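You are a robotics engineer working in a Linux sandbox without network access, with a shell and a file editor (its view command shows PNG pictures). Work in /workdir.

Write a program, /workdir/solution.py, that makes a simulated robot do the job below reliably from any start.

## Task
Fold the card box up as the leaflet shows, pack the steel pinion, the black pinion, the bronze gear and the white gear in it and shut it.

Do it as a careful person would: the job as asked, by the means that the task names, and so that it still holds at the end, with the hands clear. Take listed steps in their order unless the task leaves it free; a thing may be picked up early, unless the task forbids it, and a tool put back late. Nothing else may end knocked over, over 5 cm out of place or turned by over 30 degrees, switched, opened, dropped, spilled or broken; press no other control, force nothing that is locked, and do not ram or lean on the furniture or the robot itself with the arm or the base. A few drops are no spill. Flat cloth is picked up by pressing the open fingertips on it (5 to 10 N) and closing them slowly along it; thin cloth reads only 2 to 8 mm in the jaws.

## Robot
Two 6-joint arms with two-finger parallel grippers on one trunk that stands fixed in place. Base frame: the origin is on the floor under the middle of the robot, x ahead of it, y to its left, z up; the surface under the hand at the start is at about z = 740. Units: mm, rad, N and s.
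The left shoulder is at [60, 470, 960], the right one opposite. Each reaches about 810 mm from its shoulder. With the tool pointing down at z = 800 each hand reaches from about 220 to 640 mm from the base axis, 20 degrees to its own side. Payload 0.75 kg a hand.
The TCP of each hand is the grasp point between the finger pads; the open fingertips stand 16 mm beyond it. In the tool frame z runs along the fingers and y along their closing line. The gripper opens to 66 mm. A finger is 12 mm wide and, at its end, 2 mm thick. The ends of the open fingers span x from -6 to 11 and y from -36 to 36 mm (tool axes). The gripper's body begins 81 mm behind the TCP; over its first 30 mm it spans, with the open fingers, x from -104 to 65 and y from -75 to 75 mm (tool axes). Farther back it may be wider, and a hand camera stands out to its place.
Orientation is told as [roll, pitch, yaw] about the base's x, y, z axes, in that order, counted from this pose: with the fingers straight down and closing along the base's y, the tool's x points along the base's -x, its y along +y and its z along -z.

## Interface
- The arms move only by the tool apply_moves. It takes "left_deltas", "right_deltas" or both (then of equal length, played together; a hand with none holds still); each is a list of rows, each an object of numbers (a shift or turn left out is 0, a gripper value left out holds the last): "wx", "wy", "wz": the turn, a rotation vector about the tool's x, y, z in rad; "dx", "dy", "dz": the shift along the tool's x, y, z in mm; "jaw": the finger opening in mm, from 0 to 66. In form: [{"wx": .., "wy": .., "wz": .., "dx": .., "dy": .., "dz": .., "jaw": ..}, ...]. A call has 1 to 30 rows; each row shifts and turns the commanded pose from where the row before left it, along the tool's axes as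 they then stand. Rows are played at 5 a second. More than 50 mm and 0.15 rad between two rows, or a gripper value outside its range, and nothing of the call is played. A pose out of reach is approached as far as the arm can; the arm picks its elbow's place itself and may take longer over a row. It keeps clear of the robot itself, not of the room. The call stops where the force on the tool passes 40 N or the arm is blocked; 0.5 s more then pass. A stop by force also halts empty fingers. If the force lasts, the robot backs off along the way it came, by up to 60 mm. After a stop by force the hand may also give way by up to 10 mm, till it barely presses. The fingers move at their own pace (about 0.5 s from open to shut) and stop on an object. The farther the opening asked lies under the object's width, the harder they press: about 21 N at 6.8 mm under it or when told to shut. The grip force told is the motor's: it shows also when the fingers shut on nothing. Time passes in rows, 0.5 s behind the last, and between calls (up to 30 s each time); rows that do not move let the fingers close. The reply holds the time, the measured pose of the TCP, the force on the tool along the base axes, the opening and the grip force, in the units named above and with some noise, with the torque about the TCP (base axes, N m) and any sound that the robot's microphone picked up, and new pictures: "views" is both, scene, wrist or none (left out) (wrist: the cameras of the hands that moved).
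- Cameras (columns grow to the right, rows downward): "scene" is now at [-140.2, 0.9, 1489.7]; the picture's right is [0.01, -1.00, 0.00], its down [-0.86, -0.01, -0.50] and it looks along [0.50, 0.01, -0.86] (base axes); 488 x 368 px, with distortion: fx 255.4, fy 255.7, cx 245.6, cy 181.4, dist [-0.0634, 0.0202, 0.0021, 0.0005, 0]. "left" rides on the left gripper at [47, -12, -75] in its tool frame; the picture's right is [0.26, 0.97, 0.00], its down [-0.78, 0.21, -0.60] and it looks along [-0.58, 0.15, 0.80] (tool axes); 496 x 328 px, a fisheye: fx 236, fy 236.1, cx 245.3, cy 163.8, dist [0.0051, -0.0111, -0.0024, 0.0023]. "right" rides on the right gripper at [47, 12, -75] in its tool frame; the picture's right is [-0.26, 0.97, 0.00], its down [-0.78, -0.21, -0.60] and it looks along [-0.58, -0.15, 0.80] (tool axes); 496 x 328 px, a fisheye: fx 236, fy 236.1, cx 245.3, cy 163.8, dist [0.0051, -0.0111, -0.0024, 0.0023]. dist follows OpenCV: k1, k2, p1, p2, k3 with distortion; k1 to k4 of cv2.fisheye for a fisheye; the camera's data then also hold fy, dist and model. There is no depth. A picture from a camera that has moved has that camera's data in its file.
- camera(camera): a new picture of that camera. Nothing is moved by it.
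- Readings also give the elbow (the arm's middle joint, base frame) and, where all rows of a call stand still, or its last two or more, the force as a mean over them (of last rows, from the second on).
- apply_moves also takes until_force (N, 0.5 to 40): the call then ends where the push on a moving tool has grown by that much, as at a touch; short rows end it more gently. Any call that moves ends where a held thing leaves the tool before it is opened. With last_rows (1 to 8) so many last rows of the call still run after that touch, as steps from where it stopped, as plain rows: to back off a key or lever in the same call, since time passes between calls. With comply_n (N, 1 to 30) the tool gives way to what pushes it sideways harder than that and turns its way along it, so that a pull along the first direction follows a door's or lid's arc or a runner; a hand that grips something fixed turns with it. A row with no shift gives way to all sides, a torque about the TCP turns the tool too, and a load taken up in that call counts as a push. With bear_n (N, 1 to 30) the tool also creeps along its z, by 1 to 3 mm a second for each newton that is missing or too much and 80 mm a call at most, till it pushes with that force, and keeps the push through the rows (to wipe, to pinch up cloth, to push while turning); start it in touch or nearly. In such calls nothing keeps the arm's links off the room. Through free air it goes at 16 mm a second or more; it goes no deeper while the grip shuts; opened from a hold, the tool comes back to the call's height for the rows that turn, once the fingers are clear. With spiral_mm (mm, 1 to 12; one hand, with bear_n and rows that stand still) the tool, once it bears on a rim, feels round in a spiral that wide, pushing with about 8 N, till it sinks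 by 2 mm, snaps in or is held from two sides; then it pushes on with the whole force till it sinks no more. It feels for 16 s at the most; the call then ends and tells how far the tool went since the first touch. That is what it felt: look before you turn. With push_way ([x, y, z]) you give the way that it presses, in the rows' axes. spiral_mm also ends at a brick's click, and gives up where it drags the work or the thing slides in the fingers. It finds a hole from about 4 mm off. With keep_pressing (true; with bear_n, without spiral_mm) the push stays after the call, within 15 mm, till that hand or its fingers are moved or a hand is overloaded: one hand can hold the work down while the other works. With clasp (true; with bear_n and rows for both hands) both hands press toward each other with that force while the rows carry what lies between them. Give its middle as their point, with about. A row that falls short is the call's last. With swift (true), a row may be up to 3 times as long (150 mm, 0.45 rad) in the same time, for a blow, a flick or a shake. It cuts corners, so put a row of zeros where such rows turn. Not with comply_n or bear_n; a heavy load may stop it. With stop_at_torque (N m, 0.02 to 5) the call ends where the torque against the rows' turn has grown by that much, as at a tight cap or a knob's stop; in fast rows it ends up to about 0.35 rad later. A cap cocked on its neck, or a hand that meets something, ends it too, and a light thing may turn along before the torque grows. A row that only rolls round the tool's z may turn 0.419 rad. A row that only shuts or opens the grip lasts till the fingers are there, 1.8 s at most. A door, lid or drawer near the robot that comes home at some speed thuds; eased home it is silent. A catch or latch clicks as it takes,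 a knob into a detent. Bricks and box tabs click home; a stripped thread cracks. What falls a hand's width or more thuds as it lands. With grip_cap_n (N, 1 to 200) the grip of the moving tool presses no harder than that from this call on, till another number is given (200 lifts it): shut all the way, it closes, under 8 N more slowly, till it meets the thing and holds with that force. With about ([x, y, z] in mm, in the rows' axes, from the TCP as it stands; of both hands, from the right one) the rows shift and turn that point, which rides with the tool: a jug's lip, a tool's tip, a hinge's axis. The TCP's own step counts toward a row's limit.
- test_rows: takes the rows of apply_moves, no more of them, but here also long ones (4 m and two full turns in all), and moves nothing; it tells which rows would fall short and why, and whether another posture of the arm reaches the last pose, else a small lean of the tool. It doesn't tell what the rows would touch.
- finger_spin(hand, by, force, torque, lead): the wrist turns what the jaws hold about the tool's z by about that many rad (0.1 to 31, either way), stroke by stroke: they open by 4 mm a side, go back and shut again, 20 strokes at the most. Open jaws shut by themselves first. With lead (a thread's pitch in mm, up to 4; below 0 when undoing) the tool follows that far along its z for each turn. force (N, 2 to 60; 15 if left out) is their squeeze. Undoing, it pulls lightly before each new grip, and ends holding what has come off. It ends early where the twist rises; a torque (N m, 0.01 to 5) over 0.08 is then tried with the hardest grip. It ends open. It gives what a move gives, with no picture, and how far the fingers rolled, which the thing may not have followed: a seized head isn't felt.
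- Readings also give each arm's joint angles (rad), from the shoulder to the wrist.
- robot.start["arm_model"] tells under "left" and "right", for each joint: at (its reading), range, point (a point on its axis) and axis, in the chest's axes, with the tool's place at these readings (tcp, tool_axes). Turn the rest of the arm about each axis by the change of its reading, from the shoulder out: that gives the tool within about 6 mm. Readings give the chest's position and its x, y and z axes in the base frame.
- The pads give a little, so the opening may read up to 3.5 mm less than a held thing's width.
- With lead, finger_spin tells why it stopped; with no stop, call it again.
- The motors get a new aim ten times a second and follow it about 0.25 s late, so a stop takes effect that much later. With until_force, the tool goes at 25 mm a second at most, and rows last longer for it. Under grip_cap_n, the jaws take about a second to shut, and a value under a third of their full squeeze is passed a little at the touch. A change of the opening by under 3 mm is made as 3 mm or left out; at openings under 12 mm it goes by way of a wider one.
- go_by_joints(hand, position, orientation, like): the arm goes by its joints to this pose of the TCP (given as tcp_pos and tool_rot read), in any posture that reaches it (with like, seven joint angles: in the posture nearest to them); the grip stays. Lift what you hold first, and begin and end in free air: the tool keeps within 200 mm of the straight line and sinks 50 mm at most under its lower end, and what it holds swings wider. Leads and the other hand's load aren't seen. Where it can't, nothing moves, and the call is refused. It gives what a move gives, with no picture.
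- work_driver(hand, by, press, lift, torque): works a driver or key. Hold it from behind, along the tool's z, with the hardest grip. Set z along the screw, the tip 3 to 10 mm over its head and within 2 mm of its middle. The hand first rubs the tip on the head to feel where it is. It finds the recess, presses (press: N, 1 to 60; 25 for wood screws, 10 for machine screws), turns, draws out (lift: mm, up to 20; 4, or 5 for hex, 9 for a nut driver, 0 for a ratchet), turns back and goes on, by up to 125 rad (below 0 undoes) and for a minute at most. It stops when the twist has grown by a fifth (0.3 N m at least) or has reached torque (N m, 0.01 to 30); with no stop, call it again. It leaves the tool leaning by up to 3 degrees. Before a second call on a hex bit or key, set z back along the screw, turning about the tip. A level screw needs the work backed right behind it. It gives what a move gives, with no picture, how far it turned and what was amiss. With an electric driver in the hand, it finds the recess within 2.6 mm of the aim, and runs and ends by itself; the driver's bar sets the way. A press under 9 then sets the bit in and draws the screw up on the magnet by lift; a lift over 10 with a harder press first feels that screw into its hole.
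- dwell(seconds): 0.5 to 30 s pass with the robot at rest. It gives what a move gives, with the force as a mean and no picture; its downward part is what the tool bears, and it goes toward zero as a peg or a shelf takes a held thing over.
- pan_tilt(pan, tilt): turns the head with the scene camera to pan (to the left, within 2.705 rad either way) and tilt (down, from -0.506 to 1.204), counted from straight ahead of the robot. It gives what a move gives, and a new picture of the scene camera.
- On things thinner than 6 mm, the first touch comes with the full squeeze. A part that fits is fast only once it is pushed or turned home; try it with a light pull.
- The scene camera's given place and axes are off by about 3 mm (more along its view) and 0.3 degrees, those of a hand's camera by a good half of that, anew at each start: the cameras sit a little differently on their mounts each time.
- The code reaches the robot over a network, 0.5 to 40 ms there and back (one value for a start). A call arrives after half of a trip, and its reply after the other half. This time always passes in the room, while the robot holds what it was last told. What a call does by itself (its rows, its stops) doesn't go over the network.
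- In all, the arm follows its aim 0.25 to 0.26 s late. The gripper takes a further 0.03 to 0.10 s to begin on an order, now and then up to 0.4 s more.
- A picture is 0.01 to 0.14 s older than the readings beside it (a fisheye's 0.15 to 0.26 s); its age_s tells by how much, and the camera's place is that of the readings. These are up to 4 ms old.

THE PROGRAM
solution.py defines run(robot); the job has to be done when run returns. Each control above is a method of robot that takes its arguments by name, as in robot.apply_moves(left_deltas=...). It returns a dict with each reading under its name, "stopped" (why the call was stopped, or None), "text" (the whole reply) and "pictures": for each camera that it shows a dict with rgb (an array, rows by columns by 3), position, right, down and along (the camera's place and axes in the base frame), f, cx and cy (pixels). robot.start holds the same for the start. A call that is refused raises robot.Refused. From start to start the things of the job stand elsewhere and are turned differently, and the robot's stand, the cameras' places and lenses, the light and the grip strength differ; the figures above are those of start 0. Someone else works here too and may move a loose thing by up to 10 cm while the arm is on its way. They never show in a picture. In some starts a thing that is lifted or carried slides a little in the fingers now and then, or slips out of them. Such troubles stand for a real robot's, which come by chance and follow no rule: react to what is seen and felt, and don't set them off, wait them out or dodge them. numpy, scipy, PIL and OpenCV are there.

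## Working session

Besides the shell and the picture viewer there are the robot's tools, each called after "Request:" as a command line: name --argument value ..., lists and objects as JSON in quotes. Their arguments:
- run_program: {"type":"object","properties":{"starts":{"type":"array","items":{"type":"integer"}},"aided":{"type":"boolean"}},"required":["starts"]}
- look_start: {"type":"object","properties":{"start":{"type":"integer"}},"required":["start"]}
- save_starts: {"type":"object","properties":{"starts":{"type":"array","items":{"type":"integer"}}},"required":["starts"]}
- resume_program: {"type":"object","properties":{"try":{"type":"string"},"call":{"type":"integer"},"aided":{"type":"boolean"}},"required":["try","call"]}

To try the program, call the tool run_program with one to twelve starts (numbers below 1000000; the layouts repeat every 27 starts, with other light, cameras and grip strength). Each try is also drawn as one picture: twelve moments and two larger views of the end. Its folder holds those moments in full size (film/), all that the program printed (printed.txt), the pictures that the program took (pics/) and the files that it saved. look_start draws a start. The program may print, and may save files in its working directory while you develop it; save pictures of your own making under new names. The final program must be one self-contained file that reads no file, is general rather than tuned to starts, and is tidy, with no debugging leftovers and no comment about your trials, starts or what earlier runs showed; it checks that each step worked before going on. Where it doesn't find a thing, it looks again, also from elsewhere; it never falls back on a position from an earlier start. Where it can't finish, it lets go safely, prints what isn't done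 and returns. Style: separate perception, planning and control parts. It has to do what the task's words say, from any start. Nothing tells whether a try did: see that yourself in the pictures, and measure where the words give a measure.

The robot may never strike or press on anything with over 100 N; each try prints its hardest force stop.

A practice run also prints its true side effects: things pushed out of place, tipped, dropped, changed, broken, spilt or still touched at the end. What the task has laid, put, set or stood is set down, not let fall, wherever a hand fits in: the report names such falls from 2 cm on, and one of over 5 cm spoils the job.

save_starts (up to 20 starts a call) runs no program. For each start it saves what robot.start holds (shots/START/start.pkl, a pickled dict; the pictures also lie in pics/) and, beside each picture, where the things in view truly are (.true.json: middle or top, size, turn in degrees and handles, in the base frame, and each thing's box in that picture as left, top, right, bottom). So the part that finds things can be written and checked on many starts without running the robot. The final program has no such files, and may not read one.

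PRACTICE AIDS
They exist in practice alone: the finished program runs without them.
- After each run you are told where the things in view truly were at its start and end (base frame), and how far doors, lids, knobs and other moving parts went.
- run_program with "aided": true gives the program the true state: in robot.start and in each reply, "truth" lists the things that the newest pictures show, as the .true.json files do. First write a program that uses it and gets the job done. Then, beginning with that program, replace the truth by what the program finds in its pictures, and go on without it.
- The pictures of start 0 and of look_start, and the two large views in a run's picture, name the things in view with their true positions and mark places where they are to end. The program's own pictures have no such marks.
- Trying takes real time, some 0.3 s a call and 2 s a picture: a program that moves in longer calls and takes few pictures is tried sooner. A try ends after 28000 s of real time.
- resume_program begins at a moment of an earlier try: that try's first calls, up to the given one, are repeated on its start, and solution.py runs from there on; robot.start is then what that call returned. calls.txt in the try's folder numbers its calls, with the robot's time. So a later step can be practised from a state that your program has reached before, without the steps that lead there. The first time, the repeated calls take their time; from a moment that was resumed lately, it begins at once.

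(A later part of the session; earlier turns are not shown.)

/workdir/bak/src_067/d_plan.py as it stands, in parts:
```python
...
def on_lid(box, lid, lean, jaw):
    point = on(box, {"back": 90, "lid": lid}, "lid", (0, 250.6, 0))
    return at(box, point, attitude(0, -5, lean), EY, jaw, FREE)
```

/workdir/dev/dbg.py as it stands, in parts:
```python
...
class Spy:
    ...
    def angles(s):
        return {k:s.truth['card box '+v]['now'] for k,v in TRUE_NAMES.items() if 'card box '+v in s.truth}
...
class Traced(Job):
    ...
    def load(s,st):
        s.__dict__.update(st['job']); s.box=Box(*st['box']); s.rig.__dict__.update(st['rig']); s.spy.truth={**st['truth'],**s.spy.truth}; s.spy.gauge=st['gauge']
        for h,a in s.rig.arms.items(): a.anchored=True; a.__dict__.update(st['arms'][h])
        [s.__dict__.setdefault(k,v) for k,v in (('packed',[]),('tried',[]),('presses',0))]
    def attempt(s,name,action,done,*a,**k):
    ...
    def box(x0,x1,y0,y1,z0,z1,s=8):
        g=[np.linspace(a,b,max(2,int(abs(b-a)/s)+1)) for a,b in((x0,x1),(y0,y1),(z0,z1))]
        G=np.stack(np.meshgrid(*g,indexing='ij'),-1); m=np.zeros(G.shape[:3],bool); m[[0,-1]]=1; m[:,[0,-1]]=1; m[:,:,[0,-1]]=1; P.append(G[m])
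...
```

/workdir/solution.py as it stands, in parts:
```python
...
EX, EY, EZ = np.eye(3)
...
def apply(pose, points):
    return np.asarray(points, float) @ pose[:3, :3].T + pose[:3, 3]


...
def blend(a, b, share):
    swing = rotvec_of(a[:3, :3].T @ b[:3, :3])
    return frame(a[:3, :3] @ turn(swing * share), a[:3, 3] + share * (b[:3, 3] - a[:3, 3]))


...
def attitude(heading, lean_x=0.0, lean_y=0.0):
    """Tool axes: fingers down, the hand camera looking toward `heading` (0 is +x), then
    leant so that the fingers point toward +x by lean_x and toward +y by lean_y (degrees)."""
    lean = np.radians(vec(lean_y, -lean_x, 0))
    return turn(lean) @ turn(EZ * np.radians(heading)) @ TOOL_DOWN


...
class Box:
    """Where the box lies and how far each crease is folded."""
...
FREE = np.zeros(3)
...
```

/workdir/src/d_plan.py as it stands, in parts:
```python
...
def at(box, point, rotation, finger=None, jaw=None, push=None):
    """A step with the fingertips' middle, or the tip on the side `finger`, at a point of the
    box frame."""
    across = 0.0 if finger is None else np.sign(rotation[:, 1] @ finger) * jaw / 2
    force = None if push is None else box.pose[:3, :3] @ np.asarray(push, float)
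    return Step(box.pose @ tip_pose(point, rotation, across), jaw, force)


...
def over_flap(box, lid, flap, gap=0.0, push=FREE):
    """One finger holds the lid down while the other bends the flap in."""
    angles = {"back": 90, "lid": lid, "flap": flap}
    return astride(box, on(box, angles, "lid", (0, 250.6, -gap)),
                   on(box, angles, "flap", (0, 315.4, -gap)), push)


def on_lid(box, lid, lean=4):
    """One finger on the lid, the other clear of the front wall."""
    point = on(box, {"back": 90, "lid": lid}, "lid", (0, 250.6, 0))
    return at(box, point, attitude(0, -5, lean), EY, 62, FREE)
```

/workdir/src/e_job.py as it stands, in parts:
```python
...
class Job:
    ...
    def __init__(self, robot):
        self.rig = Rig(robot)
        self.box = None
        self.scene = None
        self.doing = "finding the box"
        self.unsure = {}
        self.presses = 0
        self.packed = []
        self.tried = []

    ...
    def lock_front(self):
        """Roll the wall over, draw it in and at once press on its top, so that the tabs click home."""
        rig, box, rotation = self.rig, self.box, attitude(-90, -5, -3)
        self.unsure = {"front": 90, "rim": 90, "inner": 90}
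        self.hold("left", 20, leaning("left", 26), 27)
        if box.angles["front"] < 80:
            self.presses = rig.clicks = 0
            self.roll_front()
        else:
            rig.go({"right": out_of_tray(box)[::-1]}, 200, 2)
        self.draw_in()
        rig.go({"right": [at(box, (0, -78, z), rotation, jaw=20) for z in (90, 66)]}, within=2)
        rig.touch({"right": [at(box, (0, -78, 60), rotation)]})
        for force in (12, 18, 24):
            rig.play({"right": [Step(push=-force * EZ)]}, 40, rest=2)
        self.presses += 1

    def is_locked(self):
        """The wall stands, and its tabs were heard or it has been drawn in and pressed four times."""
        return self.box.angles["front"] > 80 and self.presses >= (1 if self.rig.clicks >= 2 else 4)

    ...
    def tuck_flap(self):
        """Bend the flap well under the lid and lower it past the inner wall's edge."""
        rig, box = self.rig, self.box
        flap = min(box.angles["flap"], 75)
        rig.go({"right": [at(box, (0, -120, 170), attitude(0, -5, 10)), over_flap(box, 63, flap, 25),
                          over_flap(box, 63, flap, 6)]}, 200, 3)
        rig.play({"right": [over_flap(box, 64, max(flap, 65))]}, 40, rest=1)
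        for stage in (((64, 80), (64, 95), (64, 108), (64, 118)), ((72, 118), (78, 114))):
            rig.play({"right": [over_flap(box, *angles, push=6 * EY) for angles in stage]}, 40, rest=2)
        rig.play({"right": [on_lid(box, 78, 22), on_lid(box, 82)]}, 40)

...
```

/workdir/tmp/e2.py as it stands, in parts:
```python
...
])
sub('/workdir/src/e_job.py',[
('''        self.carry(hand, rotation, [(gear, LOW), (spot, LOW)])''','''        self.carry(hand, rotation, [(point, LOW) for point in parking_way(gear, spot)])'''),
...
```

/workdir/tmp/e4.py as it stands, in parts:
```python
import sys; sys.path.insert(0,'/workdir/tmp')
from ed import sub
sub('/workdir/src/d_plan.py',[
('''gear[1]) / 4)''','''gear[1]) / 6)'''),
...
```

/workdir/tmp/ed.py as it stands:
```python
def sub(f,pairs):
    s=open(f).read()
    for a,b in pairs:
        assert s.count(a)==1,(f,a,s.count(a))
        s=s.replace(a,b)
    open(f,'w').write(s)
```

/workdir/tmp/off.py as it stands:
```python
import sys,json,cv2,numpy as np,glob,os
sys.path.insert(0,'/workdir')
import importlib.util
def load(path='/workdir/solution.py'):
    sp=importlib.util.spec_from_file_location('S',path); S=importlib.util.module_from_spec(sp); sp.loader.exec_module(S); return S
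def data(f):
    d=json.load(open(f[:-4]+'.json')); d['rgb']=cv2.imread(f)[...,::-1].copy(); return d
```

```bash
cd /workdir; cat > tmp/e5.py <<'E'
import sys; sys.path.insert(0,'/workdir/tmp')
from ed import sub
sub('/workdir/src/d_plan.py',[
('def on_lid(box, lid, lean=4):','def on_lid(box, lid, lean=4, jaw=62):'),
('return at(box, point, attitude(0, -5, lean), EY, 62, FREE)','return at(box, point, attitude(0, -5, lean), EY, jaw, FREE)'),
])
sub('/workdir/src/e_job.py',[
('on_lid(box, 78, 22)','on_lid(box, 78, 20, 44)'),
('        self.presses = 0\n','        self.pressed = False\n'),
('''        self.unsure = {"front": 90, "rim": 90, "inner": 90}
''','''        self.unsure, self.pressed = {"front": 90, "rim": 90, "inner": 90}, False
'''),
('            self.presses = rig.clicks = 0\n',''),
('        self.presses += 1\n','        self.pressed = True\n'),
('''        """The wall stands, and its tabs were heard or it has been drawn in and pressed four times."""
        return self.box.angles["front"] > 80 and self.presses >= (1 if self.rig.clicks >= 2 else 4)''',
'''        """Friction alone can keep the wall standing for a while, so both tabs must have been heard."""
        return self.box.angles["front"] > 80 and self.pressed and self.rig.clicks >= 2'''),
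])
E
python3 tmp/e5.py; sed -i "s/('presses',0)/('pressed',True)/" dev/dbg.py; python3 dev/dry.py shut | tail -9 | cut -c1-120; ./build.py; grep -n "presses" solution.py; awk 'length>110' solution.py; python3 -m pyflakes solution.py 2>&1 | head; python3 - <<'E'
import sys; sys.path.insert(0,'/workdir/tmp')
from off import *
S=load(); ang={n:90 for n in S.PANELS if n!='floor'}; box=S.Box((0,0,0),ang); inv=np.linalg.inv(box.pose)
st=[S.over_flap(box,78,114),S.on_lid(box,78,20,44),S.on_lid(box,82)]
for a,b in zip(st,st[1:]):
    for s in (0,.33,.67):
        T=inv@S.blend(a.pose,b.pose,s); j=a.jaw+s*(b.jaw-a.jaw)
        print(round(j),[S.apply(T,(S.TIP_X,k*j/2,S.TIP))[1:].round() for k in (1,-1)])
E
cp solution.py bak/solution_083.py; rm -rf bak/src_083; cp -r src bak/src_083
```

```text
   lower_lid:1769<shut:1795  | lt:Lid=0 lt:Fl=0 lB:Fl=0 lB:Lid=0 lB:fW=0
   lower_lid:1771<shut:1795  | lt:Lid=0 lB:Lid=0 lB:Fl=0 lB:fW=0 rt:Fr=0 rt:Rim=4 lB:Bk=9
   lower_lid:1771<shut:1795  | lB:Bk=10 lB:Lid=0 lB:Fl=0 lB:fW=0 rt:Fr=0 rt:Rim=4
   lower_lid:1771<shut:1795  | lB:Lid=0 lB:Fl=0 lB:fW=0 rt:Fr=0 rt:Rim=4
   lower_lid:1771<shut:1795  | lB:Lid=0 lB:Fl=0 lB:fW=0 rt:Fr=0 rt:Rim=4
   lower_lid:1774<shut:1795  | lB:Lid=1 lB:Fl=0 lB:fW=0 rt:Fr=0 rt:Rim=4
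   shut:1800<close:1171  | lB:Lid=0 lB:Fl=0 lB:fW=1 lt:Lid=1
   let_go:1303<close:1171  | rt:Lid=0
t 956 calls 384
583:HOLDING = 18.0  # a hand that stands and presses down this hard must not lose force to friction
640:        """The command that brings the joints to q against their friction and presses there."""
1281:        """How far the box has taken a hand along that presses on it."""
python3.13: No module named pyflakes
38 [array([-32.,  80.]), array([-64.,  59.])]
40 [array([-32.,  80.]), array([-67.,  60.])]
42 [array([-32.,  80.]), array([-70.,  63.])]
44 [array([-32.,  80.]), array([-73.,  65.])]
50 [array([-32.,  78.]), array([-80.,  65.])]
56 [array([-33.,  75.]), array([-88.,  66.])]
```

Request:
run_program --starts '[1036,1037,1038,1039,1040,1041,1042,1043,1044,1045,1060,1061]'

```text
start 1036: the program ran to its end; ended at 1121 s after 583 calls; force stops 0; side effects: none; picture: runs/083_start1036/film.png
truly, at the start (base frame, mm): card box middle [328.0, 145.0, 741.0], turned -11.0 degrees; steel pinion middle [532.0, 211.0, 749.0], turned -154.0 degrees; card box inside top [328.0, 146.0, 743.0], turned -11.0 degrees; black pinion middle [523.0, 340.0, 749.0], turned 129.0 degrees; bronze gear middle [571.0, 60.0, 749.0], turned -51.0 degrees; white gear middle [567.0, -118.0, 749.0], turned 142.0 degrees; card box back wall middle [348.0, 251.0, 741.0], turned to -0.0 degrees (shut 90.0, open 0.0); card box inner wall middle [297.0, -20.0, 741.0], turned to -0.0 degrees (shut 90.0, open 0.0); card box lid middle [367.0, 352.0, 741.0], turned to 0.0 degrees (shut 90.0, open 0.0); card box wall top middle [302.0, 9.0, 741.0], turned to -0.0 degrees (shut 90.0, open 0.0); card box right front ear middle [414.0, 19.0, 741.0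], turned to -0.0 degrees (shut 90.0, open 0.0); card box front wall middle [308.0, 38.0, 741.0], turned to -0.0 degrees (shut 90.0, open 0.0); card box left back ear middle [242.0, 270.0, 741.0], turned to 0.0 degrees (shut 90.0, open 0.0); card box left lid wing middle [272.0, 374.0, 741.0], turned to 0.0 degrees (shut 90.0, open 0.0); card box right back ear middle [454.0, 230.0, 741.0], turned to 0.0 degrees (shut 90.0, open 0.0); card box right lid wing middle [464.0, 337.0, 741.0], turned to 0.0 degrees (shut 90.0, open 0.0)
truly, at the end (base frame, mm): bronze gear middle [301.0, -14.0, 752.0], turned -52.0 degrees
truly, parts that move: card box back wall turns from 90 (shut) to 0 (open) degrees: -0 at the start, -0.9 to 90.9 on the way, 87.7 at the end; card box inner wall turns from 90 (shut) to 0 (open) degrees: -0 at the start, -0 to 98.2 on the way, 88.2 at the end; card box lid turns from 90 (shut) to 0 (open) degrees: 0 at the start, -9.4 to 93.4 on the way, 93.4 at the end; card box wall top turns from 90 (shut) to 0 (open) degrees: -0 at the start, -0.2 to 97.8 on the way, 91 at the end; card box right front ear turns from 90 (shut) to 0 (open) degrees: -0 at the start, -52.7 to 146.2 on the way, 89.6 at the end; card box front wall turns from 90 (shut) to 0 (open) degrees: -0 at the start, -0.1 to 90.5 on the way, 89.5 at the end; card box left back ear turns from 90 (shut) to 0 (open) degrees: 0 at the start, -67.9 to 147.1 on the way, 86.6 at the end; card box left lid wing turns from 90 (shut) to 0 (open) degrees: 0 at the start, -0.2 to 150.9 on the way, 90.1 at the end
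The box is folded, packed and shut.

start 1037: the program ran to its end; ended at 1174 s after 616 calls; force stops 0; side effects: none; picture: runs/083_start1037/film.png
truly, at the start (base frame, mm): card box middle [342.0, -103.0, 741.0], turned 9.0 degrees; steel pinion middle [508.0, 215.0, 749.0], turned -77.0 degrees; card box inside top [342.0, -101.0, 743.0], turned 9.0 degrees; black pinion middle [473.0, 148.0, 749.0], turned -107.0 degrees; bronze gear middle [500.0, -1.0, 749.0], turned -25.0 degrees; white gear middle [521.0, -77.0, 749.0], turned 4.0 degrees; card box right lid wing middle [403.0, 125.0, 741.0], turned to 0.0 degrees (shut 90.0, open 0.0); card box lid flap middle [291.0, 202.0, 741.0], turned to 0.0 degrees (shut 90.0, open 0.0); card box left side middle [235.0, -121.0, 741.0], turned to -0.0 degrees (shut 90.0, open 0.0); card box front wall middle [360.0, -210.0, 741.0], turned to -0.0 degrees (shut 90.0, open 0.0); card box lid middle [308.0, 105.0, 741.0], turned to 0.0 degrees (shut 90.0, open 0.0); card box right side middle [449.0, -85.0, 741.0], turned to -0.0 degrees (shut 90.0, open 0.0); card box back wall middle [324.0, 4.0, 741.0], turned to -0.0 degrees (shut 90.0, open 0.0); card box wall top middle [365.0, -239.0, 741.0], turned to -0.0 degrees (shut 90.0, open 0.0); card box left front ear middle [253.0, -227.0, 741.0], turned to -0.0 degrees (shut 90.0, open 0.0); card box left back ear middle [218.0, -15.0, 741.0], turned to 0.0 degrees (shut 90.0, open 0.0)
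truly, at the end (base frame, mm): steel pinion middle [301.0, -13.0, 752.0], turned -76.0 degrees; wax tub middle [730.0, 530.0, 773.0], turned -90.0 degrees
truly, parts that move: card box right lid wing turns from 90 (shut) to 0 (open) degrees: 0 at the start, 0 to 150.5 on the way, 89.1 at the end; card box lid flap turns from 90 (shut) to 0 (open) degrees: 0 at the start, -38.9 to 118.7 on the way, 86.1 at the end; card box left side turns from 90 (shut) to 0 (open) degrees: -0 at the start, -0 to 156.4 on the way, 90 at the end; card box front wall turns from 90 (shut) to 0 (open) degrees: -0 at the start, -0.2 to 90.5 on the way, 89.5 at the end; card box lid turns from 90 (shut) to 0 (open) degrees: 0 at the start, -3.2 to 93.7 on the way, 93.7 at the end; card box right side turns from 90 (shut) to 0 (open) degrees: -0 at the start, -0 to 156.2 on the way, 89.8 at the end; card box back wall turns from 90 (shut) to 0 (open) degrees: -0 at the start, -0.2 to 90.7 on the way, 87.7 at the end; card box wall top turns from 90 (shut) to 0 (open) degrees: -0 at the start, -0.2 to 97.6 on the way, 89.5 at the end
The box is folded, packed and shut.

start 1038: the program ran to its end; ended at 1154 s after 605 calls; force stops 0; side effects: none; picture: runs/083_start1038/film.png
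truly, at the start (base frame, mm): card box middle [315.0, 109.0, 741.0], turned 16.0 degrees; steel pinion middle [520.0, 81.0, 749.0], turned 63.0 degrees; card box inside top [315.0, 111.0, 743.0], turned 16.0 degrees; black pinion middle [536.0, 279.0, 749.0], turned 7.0 degrees; bronze gear middle [506.0, -2.0, 749.0], turned 14.0 degrees; white gear middle [462.0, -153.0, 749.0], turned 142.0 degrees; card box right back ear middle [389.0, 243.0, 741.0], turned to 0.0 degrees (shut 90.0, open 0.0); card box back wall middle [285.0, 213.0, 741.0], turned to -0.0 degrees (shut 90.0, open 0.0); card box right side middle [419.0, 139.0, 741.0], turned to -0.0 degrees (shut 90.0, open 0.0); card box right lid wing middle [349.0, 342.0, 741.0], turned to 0.0 degrees (shut 90.0, open 0.0); card box lid middle [256.0, 312.0, 741.0], turned to 0.0 degrees (shut 90.0, open 0.0); card box left back ear middle [181.0, 182.0, 741.0], turned to 0.0 degrees (shut 90.0, open 0.0); card box left side middle [211.0, 79.0, 741.0], turned to -0.0 degrees (shut 90.0, open 0.0); card box left lid wing middle [162.0, 288.0, 741.0], turned to 0.0 degrees (shut 90.0, open 0.0); card box right front ear middle [449.0, 36.0, 741.0], turned to -0.0 degrees (shut 90.0, open 0.0); card box front wall middle [345.0, 5.0, 741.0], turned to -0.0 degrees (shut 90.0, open 0.0)
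truly, at the end (base frame, mm): steel pinion middle [303.0, 52.0, 752.0], turned 62.0 degrees
truly, parts that move: card box right back ear turns from 90 (shut) to 0 (open) degrees: 0 at the start, -42.7 to 147.5 on the way, 89.5 at the end; card box back wall turns from 90 (shut) to 0 (open) degrees: -0 at the start, -1.4 to 90.6 on the way, 87.6 at the end; card box right side turns from 90 (shut) to 0 (open) degrees: -0 at the start, -0 to 150.3 on the way, 90 at the end; card box right lid wing turns from 90 (shut) to 0 (open) degrees: 0 at the start, 0 to 152.4 on the way, 89.8 at the end; card box lid turns from 90 (shut) to 0 (open) degrees: 0 at the start, -2.2 to 92.7 on the way, 92.7 at the end; card box left back ear turns from 90 (shut) to 0 (open) degrees: 0 at the start, -67.3 to 147.1 on the way, 86.7 at the end; card box left side turns from 90 (shut) to 0 (open) degrees: -0 at the start, -0 to 157.7 on the way, 89.9 at the end; card box left lid wing turns from 90 (shut) to 0 (open) degrees: 0 at the start, -0.3 to 151.3 on the way, 89.3 at the end
setting the gears aside: no gear is in the fingers
The box is folded, packed and shut.

start 1039: the program ran to its end; ended at 1146 s after 595 calls; force stops 0; side effects: none; picture: runs/083_start1039/film.png
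truly, at the start (base frame, mm): card box middle [368.0, -177.0, 741.0], turned 14.0 degrees; steel pinion middle [568.0, 171.0, 749.0], turned -148.0 degrees; card box inside top [368.0, -175.0, 743.0], turned 14.0 degrees; black pinion middle [603.0, 52.0, 749.0], turned -98.0 degrees; bronze gear middle [583.0, -49.0, 749.0], turned -64.0 degrees; white gear middle [568.0, -162.0, 749.0], turned -59.0 degrees; card box lid middle [318.0, 29.0, 741.0], turned to 0.0 degrees (shut 90.0, open 0.0); card box lid flap middle [295.0, 124.0, 741.0], turned to 0.0 degrees (shut 90.0, open 0.0); card box front wall middle [394.0, -282.0, 741.0], turned to -0.0 degrees (shut 90.0, open 0.0); card box left lid wing middle [223.0, 9.0, 741.0], turned to 0.0 degrees (shut 90.0, open 0.0); card box wall top middle [401.0, -311.0, 741.0], turned to -0.0 degrees (shut 90.0, open 0.0); card box inner wall middle [408.0, -340.0, 741.0], turned to -0.0 degrees (shut 90.0, open 0.0); card box left front ear middle [288.0, -307.0, 741.0], turned to -0.0 degrees (shut 90.0, open 0.0); card box left side middle [263.0, -202.0, 741.0], turned to -0.0 degrees (shut 90.0, open 0.0); card box right lid wing middle [412.0, 55.0, 741.0], turned to 0.0 degrees (shut 90.0, open 0.0); card box right front ear middle [498.0, -256.0, 741.0], turned to -0.0 degrees (shut 90.0, open 0.0)
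truly, at the end (base frame, mm): steel pinion middle [299.0, 48.0, 752.0], turned -147.0 degrees
truly, parts that move: card box lid turns from 90 (shut) to 0 (open) degrees: 0 at the start, -1.8 to 92.1 on the way, 92.1 at the end; card box lid flap turns from 90 (shut) to 0 (open) degrees: 0 at the start, -36.8 to 117.8 on the way, 87.6 at the end; card box front wall turns from 90 (shut) to 0 (open) degrees: -0 at the start, -0.1 to 90.5 on the way, 89.5 at the end; card box left lid wing turns from 90 (shut) to 0 (open) degrees: 0 at the start, 0 to 150.6 on the way, 89.4 at the end; card box wall top turns from 90 (shut) to 0 (open) degrees: -0 at the start, -0.3 to 97.4 on the way, 90.4 at the end; card box inner wall turns from 90 (shut) to 0 (open) degrees: -0 at the start, -0 to 98.6 on the way, 88.8 at the end; card box left front ear turns from 90 (shut) to 0 (open) degrees: -0 at the start, -65.2 to 148 on the way, 89.6 at the end; card box left side turns from 90 (shut) to 0 (open) degrees: -0 at the start, -0 to 156.8 on the way, 90 at the end
The box is folded, packed and shut.

start 1040: the program ran to its end; ended at 1174 s after 608 calls; force stops 0; side effects: none; picture: runs/083_start1040/film.png
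truly, at the start (base frame, mm): card box middle [350.0, -101.0, 741.0], turned 4.0 degrees; steel pinion middle [574.0, 145.0, 749.0], turned -79.0 degrees; card box inside top [350.0, -99.0, 743.0], turned 4.0 degrees; black pinion middle [527.0, 24.0, 749.0], turned 175.0 degrees; bronze gear middle [590.0, -94.0, 749.0], turned -72.0 degrees; white gear middle [546.0, -251.0, 749.0], turned -40.0 degrees; card box lid middle [337.0, 110.0, 741.0], turned to 0.0 degrees (shut 90.0, open 0.0); card box lid flap middle [330.0, 208.0, 741.0], turned to 0.0 degrees (shut 90.0, open 0.0); card box left lid wing middle [239.0, 107.0, 741.0], turned to 0.0 degrees (shut 90.0, open 0.0); card box right lid wing middle [434.0, 119.0, 741.0], turned to 0.0 degrees (shut 90.0, open 0.0); card box back wall middle [343.0, 7.0, 741.0], turned to -0.0 degrees (shut 90.0, open 0.0); card box left back ear middle [235.0, -1.0, 741.0], turned to 0.0 degrees (shut 90.0, open 0.0); card box right back ear middle [451.0, 13.0, 741.0], turned to 0.0 degrees (shut 90.0, open 0.0); card box inner wall middle [361.0, -268.0, 741.0], turned to -0.0 degrees (shut 90.0, open 0.0); card box wall top middle [359.0, -239.0, 741.0], turned to -0.0 degrees (shut 90.0, open 0.0); card box front wall middle [357.0, -209.0, 741.0], turned to -0.0 degrees (shut 90.0, open 0.0)
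truly, at the end (base frame, mm): steel pinion middle [300.0, 50.0, 752.0], turned -78.0 degrees
truly, parts that move: card box lid turns from 90 (shut) to 0 (open) degrees: 0 at the start, -1.9 to 93.6 on the way, 93.5 at the end; card box lid flap turns from 90 (shut) to 0 (open) degrees: 0 at the start, -38.6 to 114.1 on the way, 86.2 at the end; card box left lid wing turns from 90 (shut) to 0 (open) degrees: 0 at the start, -0.2 to 151.1 on the way, 89.3 at the end; card box right lid wing turns from 90 (shut) to 0 (open) degrees: 0 at the start, 0 to 151.4 on the way, 89.4 at the end; card box back wall turns from 90 (shut) to 0 (open) degrees: -0 at the start, -1.5 to 90.6 on the way, 87.7 at the end; card box left back ear turns from 90 (shut) to 0 (open) degrees: 0 at the start, -64 to 146.8 on the way, 86.4 at the end; card box right back ear turns from 90 (shut) to 0 (open) degrees: 0 at the start, -47 to 145.8 on the way, 89.5 at the end; card box inner wall turns from 90 (shut) to 0 (open) degrees: -0 at the start, -0 to 98.5 on the way, 89.7 at the end
The box is folded, packed and shut.

start 1041: the program ran to its end; ended at 1128 s after 587 calls; force stops 0; side effects: none; picture: runs/083_start1041/film.png
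truly, at the start (base frame, mm): card box middle [310.0, -11.0, 741.0], turned 6.0 degrees; steel pinion middle [533.0, 94.0, 749.0], turned -93.0 degrees; card box inside top [310.0, -9.0, 743.0], turned 6.0 degrees; black pinion middle [562.0, 16.0, 749.0], turned 89.0 degrees; bronze gear middle [582.0, -62.0, 749.0], turned -84.0 degrees; white gear middle [530.0, -166.0, 749.0], turned -89.0 degrees; card box right back ear middle [406.0, 108.0, 741.0], turned to 0.0 degrees (shut 90.0, open 0.0); card box right lid wing middle [384.0, 213.0, 741.0], turned to 0.0 degrees (shut 90.0, open 0.0); card box back wall middle [299.0, 97.0, 741.0], turned to -0.0 degrees (shut 90.0, open 0.0); card box lid middle [288.0, 199.0, 741.0], turned to 0.0 degrees (shut 90.0, open 0.0); card box right side middle [418.0, 1.0, 741.0], turned to -0.0 degrees (shut 90.0, open 0.0); card box lid flap middle [277.0, 297.0, 741.0], turned to 0.0 degrees (shut 90.0, open 0.0); card box left back ear middle [192.0, 85.0, 741.0], turned to 0.0 degrees (shut 90.0, open 0.0); card box left lid wing middle [191.0, 192.0, 741.0], turned to 0.0 degrees (shut 90.0, open 0.0); card box inner wall middle [328.0, -177.0, 741.0], turned to -0.0 degrees (shut 90.0, open 0.0); card box wall top middle [325.0, -148.0, 741.0], turned to -0.0 degrees (shut 90.0, open 0.0)
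truly, at the end (base frame, mm): steel pinion middle [299.0, 50.0, 752.0], turned -93.0 degrees
truly, parts that move: card box right back ear turns from 90 (shut) to 0 (open) degrees: 0 at the start, -49.6 to 145.9 on the way, 89.5 at the end; card box right lid wing turns from 90 (shut) to 0 (open) degrees: 0 at the start, 0 to 151.7 on the way, 89.1 at the end; card box back wall turns from 90 (shut) to 0 (open) degrees: -0 at the start, -0.9 to 90.9 on the way, 87.7 at the end; card box lid turns from 90 (shut) to 0 (open) degrees: 0 at the start, -2.1 to 93.5 on the way, 93.5 at the end; card box right side turns from 90 (shut) to 0 (open) degrees: -0 at the start, -0 to 152.1 on the way, 89.7 at the end; card box lid flap turns from 90 (shut) to 0 (open) degrees: 0 at the start, -37.6 to 116.7 on the way, 86.3 at the end; card box left back ear turns from 90 (shut) to 0 (open) degrees: 0 at the start, -60.7 to 146.6 on the way, 86.3 at the end; card box left lid wing turns from 90 (shut) to 0 (open) degrees: 0 at the start, 0 to 151.2 on the way, 89.8 at the end
The box is folded, packed and shut.

start 1042: the program ran to its end; ended at 1180 s after 621 calls; force stops 0; side effects: none; picture: runs/083_start1042/film.png
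truly, at the start (base frame, mm): card box middle [328.0, 12.0, 741.0], turned 15.0 degrees; steel pinion middle [513.0, 221.0, 749.0], turned -106.0 degrees; card box inside top [328.0, 14.0, 743.0], turned 15.0 degrees; black pinion middle [554.0, 144.0, 749.0], turned -82.0 degrees; bronze gear middle [547.0, 25.0, 749.0], turned 134.0 degrees; white gear middle [550.0, -78.0, 749.0], turned -26.0 degrees; card box right back ear middle [404.0, 144.0, 741.0], turned to 0.0 degrees (shut 90.0, open 0.0); card box right lid wing middle [365.0, 245.0, 741.0], turned to 0.0 degrees (shut 90.0, open 0.0); card box back wall middle [300.0, 116.0, 741.0], turned to -0.0 degrees (shut 90.0, open 0.0); card box lid middle [272.0, 216.0, 741.0], turned to 0.0 degrees (shut 90.0, open 0.0); card box left front ear middle [252.0, -120.0, 741.0], turned to -0.0 degrees (shut 90.0, open 0.0); card box left side middle [224.0, -17.0, 741.0], turned to -0.0 degrees (shut 90.0, open 0.0); card box right side middle [432.0, 41.0, 741.0], turned to -0.0 degrees (shut 90.0, open 0.0); card box front wall middle [357.0, -92.0, 741.0], turned to -0.0 degrees (shut 90.0, open 0.0); card box wall top middle [365.0, -121.0, 741.0], turned to -0.0 degrees (shut 90.0, open 0.0); card box inner wall middle [372.0, -150.0, 741.0], turned to -0.0 degrees (shut 90.0, open 0.0)
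truly, at the end (base frame, mm): steel pinion middle [293.0, -8.0, 752.0], turned -105.0 degrees
truly, parts that move: card box right back ear turns from 90 (shut) to 0 (open) degrees: 0 at the start, -50 to 147.9 on the way, 89.5 at the end; card box right lid wing turns from 90 (shut) to 0 (open) degrees: 0 at the start, 0 to 149.9 on the way, 88.7 at the end; card box back wall turns from 90 (shut) to 0 (open) degrees: -0 at the start, -0.6 to 90.6 on the way, 87.7 at the end; card box lid turns from 90 (shut) to 0 (open) degrees: 0 at the start, -2.4 to 93.1 on the way, 93 at the end; card box left front ear turns from 90 (shut) to 0 (open) degrees: -0 at the start, -67.8 to 148 on the way, 89.6 at the end; card box left side turns from 90 (shut) to 0 (open) degrees: -0 at the start, -0 to 157.6 on the way, 89.9 at the end; card box right side turns from 90 (shut) to 0 (open) degrees: -0 at the start, -0 to 152.3 on the way, 89.8 at the end; card box front wall turns from 90 (shut) to 0 (open) degrees: -0 at the start, -0.1 to 90.5 on the way, 89.5 at the end
The box is folded, packed and shut.

start 1043: the program ran to its end; ended at 1169 s after 611 calls; force stops 0; side effects: none; picture: runs/083_start1043/film.png
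truly, at the start (base frame, mm): card box middle [316.0, 78.0, 741.0], turned 33.0 degrees; steel pinion middle [522.0, 225.0, 749.0], turned -134.0 degrees; card box inside top [315.0, 79.0, 743.0], turned 33.0 degrees; black pinion middle [506.0, 82.0, 749.0], turned 122.0 degrees; bronze gear middle [513.0, -49.0, 749.0], turned -73.0 degrees; white gear middle [538.0, -154.0, 749.0], turned -90.0 degrees; card box left front ear middle [285.0, -71.0, 741.0], turned to -0.0 degrees (shut 90.0, open 0.0); card box inner wall middle [409.0, -62.0, 741.0], turned to -0.0 degrees (shut 90.0, open 0.0); card box wall top middle [392.0, -37.0, 741.0], turned to -0.0 degrees (shut 90.0, open 0.0); card box front wall middle [376.0, -12.0, 741.0], turned to -0.0 degrees (shut 90.0, open 0.0); card box left side middle [226.0, 18.0, 741.0], turned to -0.0 degrees (shut 90.0, open 0.0); card box right front ear middle [466.0, 48.0, 741.0], turned to -0.0 degrees (shut 90.0, open 0.0); card box right back ear middle [347.0, 227.0, 741.0], turned to 0.0 degrees (shut 90.0, open 0.0); card box right side middle [407.0, 138.0, 741.0], turned to -0.0 degrees (shut 90.0, open 0.0); card box right lid wing middle [279.0, 311.0, 741.0], turned to 0.0 degrees (shut 90.0, open 0.0); card box back wall middle [257.0, 168.0, 741.0], turned to -0.0 degrees (shut 90.0, open 0.0)
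truly, at the end (base frame, mm): black pinion middle [299.0, 48.0, 752.0], turned 124.0 degrees
truly, parts that move: card box left front ear turns from 90 (shut) to 0 (open) degrees: -0 at the start, -63.3 to 147.5 on the way, 89.6 at the end; card box inner wall turns from 90 (shut) to 0 (open) degrees: -0 at the start, -0 to 98.5 on the way, 88.6 at the end; card box wall top turns from 90 (shut) to 0 (open) degrees: -0 at the start, -0.5 to 97.8 on the way, 90.6 at the end; card box front wall turns from 90 (shut) to 0 (open) degrees: -0 at the start, -0.1 to 90.5 on the way, 89.5 at the end; card box left side turns from 90 (shut) to 0 (open) degrees: -0 at the start, -0 to 156.4 on the way, 89.9 at the end; card box right front ear turns from 90 (shut) to 0 (open) degrees: -0 at the start, -61.2 to 147.3 on the way, 89.6 at the end; card box right back ear turns from 90 (shut) to 0 (open) degrees: 0 at the start, -61.1 to 147.9 on the way, 89.5 at the end; card box right side turns from 90 (shut) to 0 (open) degrees: -0 at the start, -0 to 155.5 on the way, 89.9 at the end
The box is folded, packed and shut.

start 1044: the program ran to its end; ended at 1135 s after 591 calls; force stops 0; side effects: none; picture: runs/083_start1044/film.png
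truly, at the start (base frame, mm): card box middle [269.0, -22.0, 741.0], turned -17.0 degrees; steel pinion middle [494.0, -222.0, 749.0], turned 72.0 degrees; card box inside top [269.0, -20.0, 743.0], turned -17.0 degrees; black pinion middle [507.0, 32.0, 749.0], turned -69.0 degrees; bronze gear middle [487.0, 114.0, 749.0], turned 65.0 degrees; white gear middle [456.0, -102.0, 749.0], turned 82.0 degrees; card box back wall middle [301.0, 82.0, 741.0], turned to -0.0 degrees (shut 90.0, open 0.0); card box left back ear middle [197.0, 113.0, 741.0], turned to 0.0 degrees (shut 90.0, open 0.0); card box front wall middle [237.0, -125.0, 741.0], turned to -0.0 degrees (shut 90.0, open 0.0); card box lid middle [331.0, 180.0, 741.0], turned to 0.0 degrees (shut 90.0, open 0.0); card box wall top middle [228.0, -154.0, 741.0], turned to -0.0 degrees (shut 90.0, open 0.0); card box left lid wing middle [239.0, 212.0, 741.0], turned to 0.0 degrees (shut 90.0, open 0.0); card box right front ear middle [340.0, -157.0, 741.0], turned to -0.0 degrees (shut 90.0, open 0.0); card box inner wall middle [219.0, -182.0, 741.0], turned to -0.0 degrees (shut 90.0, open 0.0); card box left side middle [165.0, 10.0, 741.0], turned to -0.0 degrees (shut 90.0, open 0.0); card box right back ear middle [404.0, 49.0, 741.0], turned to 0.0 degrees (shut 90.0, open 0.0)
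truly, at the end (base frame, mm): bronze gear middle [296.0, 52.0, 752.0], turned 66.0 degrees
truly, parts that move: card box back wall turns from 90 (shut) to 0 (open) degrees: -0 at the start, -0.9 to 90.6 on the way, 87.7 at the end; card box left back ear turns from 90 (shut) to 0 (open) degrees: 0 at the start, -62.9 to 147 on the way, 86.6 at the end; card box front wall turns from 90 (shut) to 0 (open) degrees: -0 at the start, -0.1 to 90.5 on the way, 89.5 at the end; card box lid turns from 90 (shut) to 0 (open) degrees: 0 at the start, -1.8 to 94.2 on the way, 94.2 at the end; card box wall top turns from 90 (shut) to 0 (open) degrees: -0 at the start, -0.2 to 97.7 on the way, 89.4 at the end; card box left lid wing turns from 90 (shut) to 0 (open) degrees: 0 at the start, 0 to 150.6 on the way, 89.2 at the end; card box right front ear turns from 90 (shut) to 0 (open) degrees: -0 at the start, -53.4 to 146.3 on the way, 89.6 at the end; card box inner wall turns from 90 (shut) to 0 (open) degrees: -0 at the start, -0 to 98.8 on the way, 89.8 at the end
The box is folded, packed and shut.

start 1045: the program ran to its end; ended at 1133 s after 586 calls; force stops 0; side effects: none; picture: runs/083_start1045/film.png
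truly, at the start (base frame, mm): card box middle [330.0, -117.0, 741.0], turned -16.0 degrees; steel pinion middle [518.0, 217.0, 749.0], turned 156.0 degrees; card box inside top [331.0, -116.0, 743.0], turned -16.0 degrees; black pinion middle [549.0, 77.0, 749.0], turned -112.0 degrees; bronze gear middle [551.0, -3.0, 749.0], turned 179.0 degrees; white gear middle [529.0, -175.0, 749.0], turned -103.0 degrees; card box left lid wing middle [296.0, 116.0, 741.0], turned to 0.0 degrees (shut 90.0, open 0.0); card box lid middle [388.0, 86.0, 741.0], turned to 0.0 degrees (shut 90.0, open 0.0); card box lid flap middle [415.0, 180.0, 741.0], turned to 0.0 degrees (shut 90.0, open 0.0); card box left back ear middle [256.0, 16.0, 741.0], turned to 0.0 degrees (shut 90.0, open 0.0); card box front wall middle [301.0, -221.0, 741.0], turned to -0.0 degrees (shut 90.0, open 0.0); card box right front ear middle [405.0, -250.0, 741.0], turned to -0.0 degrees (shut 90.0, open 0.0); card box wall top middle [292.0, -250.0, 741.0], turned to -0.0 degrees (shut 90.0, open 0.0); card box back wall middle [360.0, -13.0, 741.0], turned to -0.0 degrees (shut 90.0, open 0.0); card box inner wall middle [284.0, -278.0, 741.0], turned to -0.0 degrees (shut 90.0, open 0.0); card box right lid wing middle [483.0, 62.0, 741.0], turned to 0.0 degrees (shut 90.0, open 0.0)
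truly, at the end (base frame, mm): black pinion middle [297.0, 46.0, 752.0], turned -109.0 degrees
truly, parts that move: card box left lid wing turns from 90 (shut) to 0 (open) degrees: 0 at the start, 0 to 151.7 on the way, 90 at the end; card box lid turns from 90 (shut) to 0 (open) degrees: 0 at the start, -10.3 to 94.2 on the way, 94.2 at the end; card box lid flap turns from 90 (shut) to 0 (open) degrees: 0 at the start, -38.7 to 113.1 on the way, 85.6 at the end; card box left back ear turns from 90 (shut) to 0 (open) degrees: 0 at the start, -69.4 to 147.3 on the way, 89.5 at the end; card box front wall turns from 90 (shut) to 0 (open) degrees: -0 at the start, -0.2 to 90.5 on the way, 89.5 at the end; card box right front ear turns from 90 (shut) to 0 (open) degrees: -0 at the start, -47.5 to 146.2 on the way, 89.6 at the end; card box wall top turns from 90 (shut) to 0 (open) degrees: -0 at the start, -0.2 to 97.4 on the way, 90.4 at the end; card box back wall turns from 90 (shut) to 0 (open) degrees: -0 at the start, -1.2 to 90.6 on the way, 87.7 at the end
The box is folded, packed and shut.

start 1060: the program ran to its end; ended at 1132 s after 593 calls; force stops 0; side effects: none; picture: runs/083_start1060/film.png
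truly, at the start (base frame, mm): card box middle [332.0, -46.0, 741.0], turned 11.0 degrees; steel pinion middle [472.0, 158.0, 749.0], turned 116.0 degrees; card box inside top [332.0, -44.0, 743.0], turned 11.0 degrees; black pinion middle [499.0, 48.0, 749.0], turned -167.0 degrees; bronze gear middle [491.0, -34.0, 749.0], turned -73.0 degrees; white gear middle [495.0, -233.0, 749.0], turned -177.0 degrees; card box lid middle [291.0, 161.0, 741.0], turned to 0.0 degrees (shut 90.0, open 0.0); card box back wall middle [311.0, 61.0, 741.0], turned to -0.0 degrees (shut 90.0, open 0.0); card box right lid wing middle [385.0, 184.0, 741.0], turned to 0.0 degrees (shut 90.0, open 0.0); card box right back ear middle [417.0, 81.0, 742.0], turned to 0.0 degrees (shut 90.0, open 0.0); card box front wall middle [354.0, -152.0, 741.0], turned to 0.0 degrees (shut 90.0, open 0.0); card box wall top middle [360.0, -181.0, 741.0], turned to 0.0 degrees (shut 90.0, open 0.0); card box left lid wing middle [194.0, 145.0, 741.0], turned to 0.0 degrees (shut 90.0, open 0.0); card box left front ear middle [248.0, -172.0, 741.0], turned to -0.0 degrees (shut 90.0, open 0.0); card box inner wall middle [366.0, -210.0, 741.0], turned to 0.0 degrees (shut 90.0, open 0.0); card box lid flap middle [271.0, 258.0, 741.0], turned to 0.0 degrees (shut 90.0, open 0.0)
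truly, at the end (base frame, mm): black pinion middle [301.0, 51.0, 752.0], turned -164.0 degrees
truly, parts that move: card box lid turns from 90 (shut) to 0 (open) degrees: 0 at the start, -9.5 to 93.7 on the way, 93.7 at the end; card box back wall turns from 90 (shut) to 0 (open) degrees: -0 at the start, -0.3 to 90.5 on the way, 87.7 at the end; card box right lid wing turns from 90 (shut) to 0 (open) degrees: 0 at the start, 0 to 150 on the way, 88.9 at the end; card box right back ear turns from 90 (shut) to 0 (open) degrees: 0 at the start, -52.9 to 145.4 on the way, 89.5 at the end; card box front wall turns from 90 (shut) to 0 (open) degrees: 0 at the start, -0.2 to 90.5 on the way, 89.5 at the end; card box wall top turns from 90 (shut) to 0 (open) degrees: 0 at the start, -0.1 to 97.3 on the way, 90.4 at the end; card box left lid wing turns from 90 (shut) to 0 (open) degrees: 0 at the start, -0.1 to 150.8 on the way, 89.3 at the end; card box left front ear turns from 90 (shut) to 0 (open) degrees: -0 at the start, -59.6 to 147.2 on the way, 89.6 at the end
The box is folded, packed and shut.

start 1061: the program ran to its end; ended at 1166 s after 609 calls; force stops 0; side effects: none; picture: runs/083_start1061/film.png
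truly, at the start (base frame, mm): card box middle [297.0, -62.0, 741.0], turned 2.0 degrees; steel pinion middle [549.0, 44.0, 749.0], turned -165.0 degrees; card box inside top [297.0, -60.0, 743.0], turned 2.0 degrees; black pinion middle [475.0, 0.0, 749.0], turned 10.0 degrees; bronze gear middle [437.0, -300.0, 749.0], turned 117.0 degrees; white gear middle [511.0, -140.0, 749.0], turned 42.0 degrees; card box back wall middle [292.0, 47.0, 741.0], turned to -0.0 degrees (shut 90.0, open 0.0); card box right back ear middle [400.0, 50.0, 741.0], turned to 0.0 degrees (shut 90.0, open 0.0); card box right lid wing middle [385.0, 157.0, 741.0], turned to 0.0 degrees (shut 90.0, open 0.0); card box lid middle [288.0, 150.0, 741.0], turned to 0.0 degrees (shut 90.0, open 0.0); card box inner wall middle [304.0, -229.0, 741.0], turned to -0.0 degrees (shut 90.0, open 0.0); card box wall top middle [303.0, -200.0, 741.0], turned to -0.0 degrees (shut 90.0, open 0.0); card box right front ear middle [409.0, -165.0, 741.0], turned to -0.0 degrees (shut 90.0, open 0.0); card box front wall middle [301.0, -170.0, 741.0], turned to -0.0 degrees (shut 90.0, open 0.0); card box right side middle [405.0, -57.0, 741.0], turned to -0.0 degrees (shut 90.0, open 0.0); card box left back ear middle [185.0, 41.0, 741.0], turned to 0.0 degrees (shut 90.0, open 0.0)
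truly, at the end (base frame, mm): steel pinion middle [295.0, 50.0, 752.0], turned -166.0 degrees
truly, parts that move: card box back wall turns from 90 (shut) to 0 (open) degrees: -0 at the start, -1.4 to 90.5 on the way, 87.7 at the end; card box right back ear turns from 90 (shut) to 0 (open) degrees: 0 at the start, -49 to 147.1 on the way, 89.5 at the end; card box right lid wing turns from 90 (shut) to 0 (open) degrees: 0 at the start, 0 to 152 on the way, 88.7 at the end; card box lid turns from 90 (shut) to 0 (open) degrees: 0 at the start, -2.6 to 94 on the way, 94 at the end; card box inner wall turns from 90 (shut) to 0 (open) degrees: -0 at the start, -0 to 98.9 on the way, 89.4 at the end; card box wall top turns from 90 (shut) to 0 (open) degrees: -0 at the start, -0.2 to 97.8 on the way, 89.8 at the end; card box right front ear turns from 90 (shut) to 0 (open) degrees: -0 at the start, -49 to 146.3 on the way, 89.6 at the end; card box front wall turns from 90 (shut) to 0 (open) degrees: -0 at the start, -0.1 to 90.5 on the way, 89.5 at the end
The box is folded, packed and shut.
```

```bash
cd /workdir; cmp solution.py bak/solution_083.py && echo same; ls runs | tail -15; cat tmp/lf.py; cat tmp/o2.py; wc solution.py
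```

```text
same
082_start1017
082_start1019
082_start1033
083_start1036
083_start1037
083_start1038
083_start1039
083_start1040
083_start1041
083_start1042
083_start1043
083_start1044
083_start1045
083_start1060
083_start1061
import cv2,glob,os,numpy as np,sys
ims=[]
for d in sorted(sum((glob.glob('/workdir/runs/'+p) for p in sys.argv[1:]),[])):
    fs=sorted(glob.glob(d+'/pics/*_scene.png'))
    a=cv2.imread(fs[3]).astype(int); b=cv2.imread(fs[-1]).astype(int)
    ga,gb=(cv2.cvtColor(x.astype(np.uint8),cv2.COLOR_BGR2GRAY) for x in (a,b))
    im=np.dstack([gb,gb,ga])[50:200,110:370]; im=np.ascontiguousarray(im)
    cv2.putText(im,os.path.basename(d),(3,12),0,0.4,(0,255,255),1); ims.append(im)
c=6
while len(ims)%c: ims.append(ims[0]*0)
cv2.imwrite('/workdir/tmp/m1.png',np.vstack([np.hstack(ims[r*c:r*c+c]) for r in range(len(ims)//c)]))
from off import *
from multiprocessing import Pool
import pickle
S=load()
ang={'near side':90,'far side':90,'near front ear':88,'far front ear':88,'near back ear':86,'far back ear':86,'front':90,'rim':90,'inner':90,'back':40,'lid':8,'near wing':89,'far wing':89,'flap':61}
def one(run):
    P=run+'/pics/'
    fs=sorted(glob.glob(P+'*.png'))
    names=[os.path.basename(f)[:-4] for f in fs]
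    # packing: scene pictures directly followed by a hand picture, late in the run
    idx=[i for i in range(len(fs)-1) if 'scene' in names[i]]
    late=[]
    for i in reversed(idx[:-2]):
        late.append(i)
        if 'scene' in names[i+1] and len(late)>1: late.pop(); break
    late=late[::-1]
    g=S.red_gain(data([f for f in fs if 'scene' in f][1])['rgb'])
    box=S.Box(S.WORK['lid'],ang); out=[]; rec=[]
    for k,i in enumerate(late):
        v=S.View(data(fs[i]),g,'scene')
        b0=box
        box,agree=S.find_box([v],box,{'back':40,'lid':8,'flap':61} if k==0 else {})
        gs=[S.apply(np.linalg.inv(box.pose),(*x,740))[:2] for x in S.find_gears(v,box)]
        ins=[x for x in gs if np.abs(x).max()<80]
        mv=np.linalg.norm(box.place[:2]-b0.place[:2]) if k else 0
        out.append('%d+%d%s'%(len(ins),len(gs)-len(ins),'(mv%.0f)'%mv if mv>2.5 else ''))
        rec.append((fs[i],g,box.place,box.angles,gs))
    return os.path.basename(run)+' '+' '.join(out)+'  '+' '.join('(%d,%d)'%tuple(x) for x in ins),rec
if __name__=='__main__':
    runs=sorted(sum([glob.glob('/workdir/runs/'+a) for a in sys.argv[1:]],[]))
    allrec=[]
    with Pool(4) as p:
        for line,rec in p.imap(one,runs): print(line,flush=True); allrec+=rec
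    pickle.dump(allrec,open('/workdir/tmp/packrec.pkl','wb'))
 1810 10561 84291 solution.py
```

```bash
cd /workdir; python3 tmp/lf.py '083_*'; cat > tmp/fin.py <<'E'
import cv2,glob,os,numpy as np,sys
ims=[]
for d in sorted(sum((glob.glob('/workdir/runs/'+p) for p in sys.argv[1:]),[])):
    fs=sorted(glob.glob(d+'/pics/*_scene.png'))
    row=[]
    for f in (fs[-3],fs[-1]):
        im=cv2.imread(f)[140:260,150:340]
        row.append(cv2.resize(im,None,fx=1.4,fy=1.4,interpolation=cv2.INTER_CUBIC))
    im=np.ascontiguousarray(np.hstack(row))
    cv2.putText(im,os.path.basename(d),(3,12),0,0.4,(0,255,255),1); ims.append(im)
c=3
while len(ims)%c: ims.append(ims[0]*0)
cv2.imwrite('/workdir/tmp/m2.png',np.vstack([np.hstack(ims[r*c:r*c+c]) for r in range(len(ims)//c)]))
E
python3 tmp/fin.py '083_*'; cd tmp; python3 o2.py '083_*'; ls ../runs/083_start1036 ../runs/083_start1036/film
```

```text
083_start1036 4+0  (32,-21) (33,34) (-34,35) (-32,-22)
083_start1037 4+0  (34,-22) (-30,-23) (-30,39) (29,39)
083_start1038 4+0  (-34,-25) (-30,35) (31,32) (29,-22)
083_start1039 4+0  (37,-23) (-31,36) (32,35) (-37,-23)
083_start1040 4+0  (-27,-23) (-29,34) (31,36) (28,-24)
083_start1041 4+0  (33,-22) (-29,35) (33,34) (-36,-25)
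083_start1042 4+0  (36,-23) (-30,-21) (32,33) (-33,33)
083_start1043 4+0  (34,-19) (35,34) (-33,34) (-35,-26)
083_start1044 4+0  (32,-21) (-26,-26) (34,37) (-37,36)
083_start1045 4+0  (-27,-23) (39,31) (-34,35) (26,-21)
083_start1060 4+0  (-26,-21) (36,35) (-34,35) (30,-24)
083_start1061 3+0  (-29,-24) (-29,35) (34,36)
../runs/083_start1036:
calls.txt
film
film.png
pics
printed.txt
solution.py

../runs/083_start1036/film:
00_0s.png
01_82s.png
02_182s.png
03_355s.png
04_488s.png
05_645s.png
06_784s.png
07_885s.png
08_934s.png
09_986s.png
10_1043s.png
11_1121s.png
```

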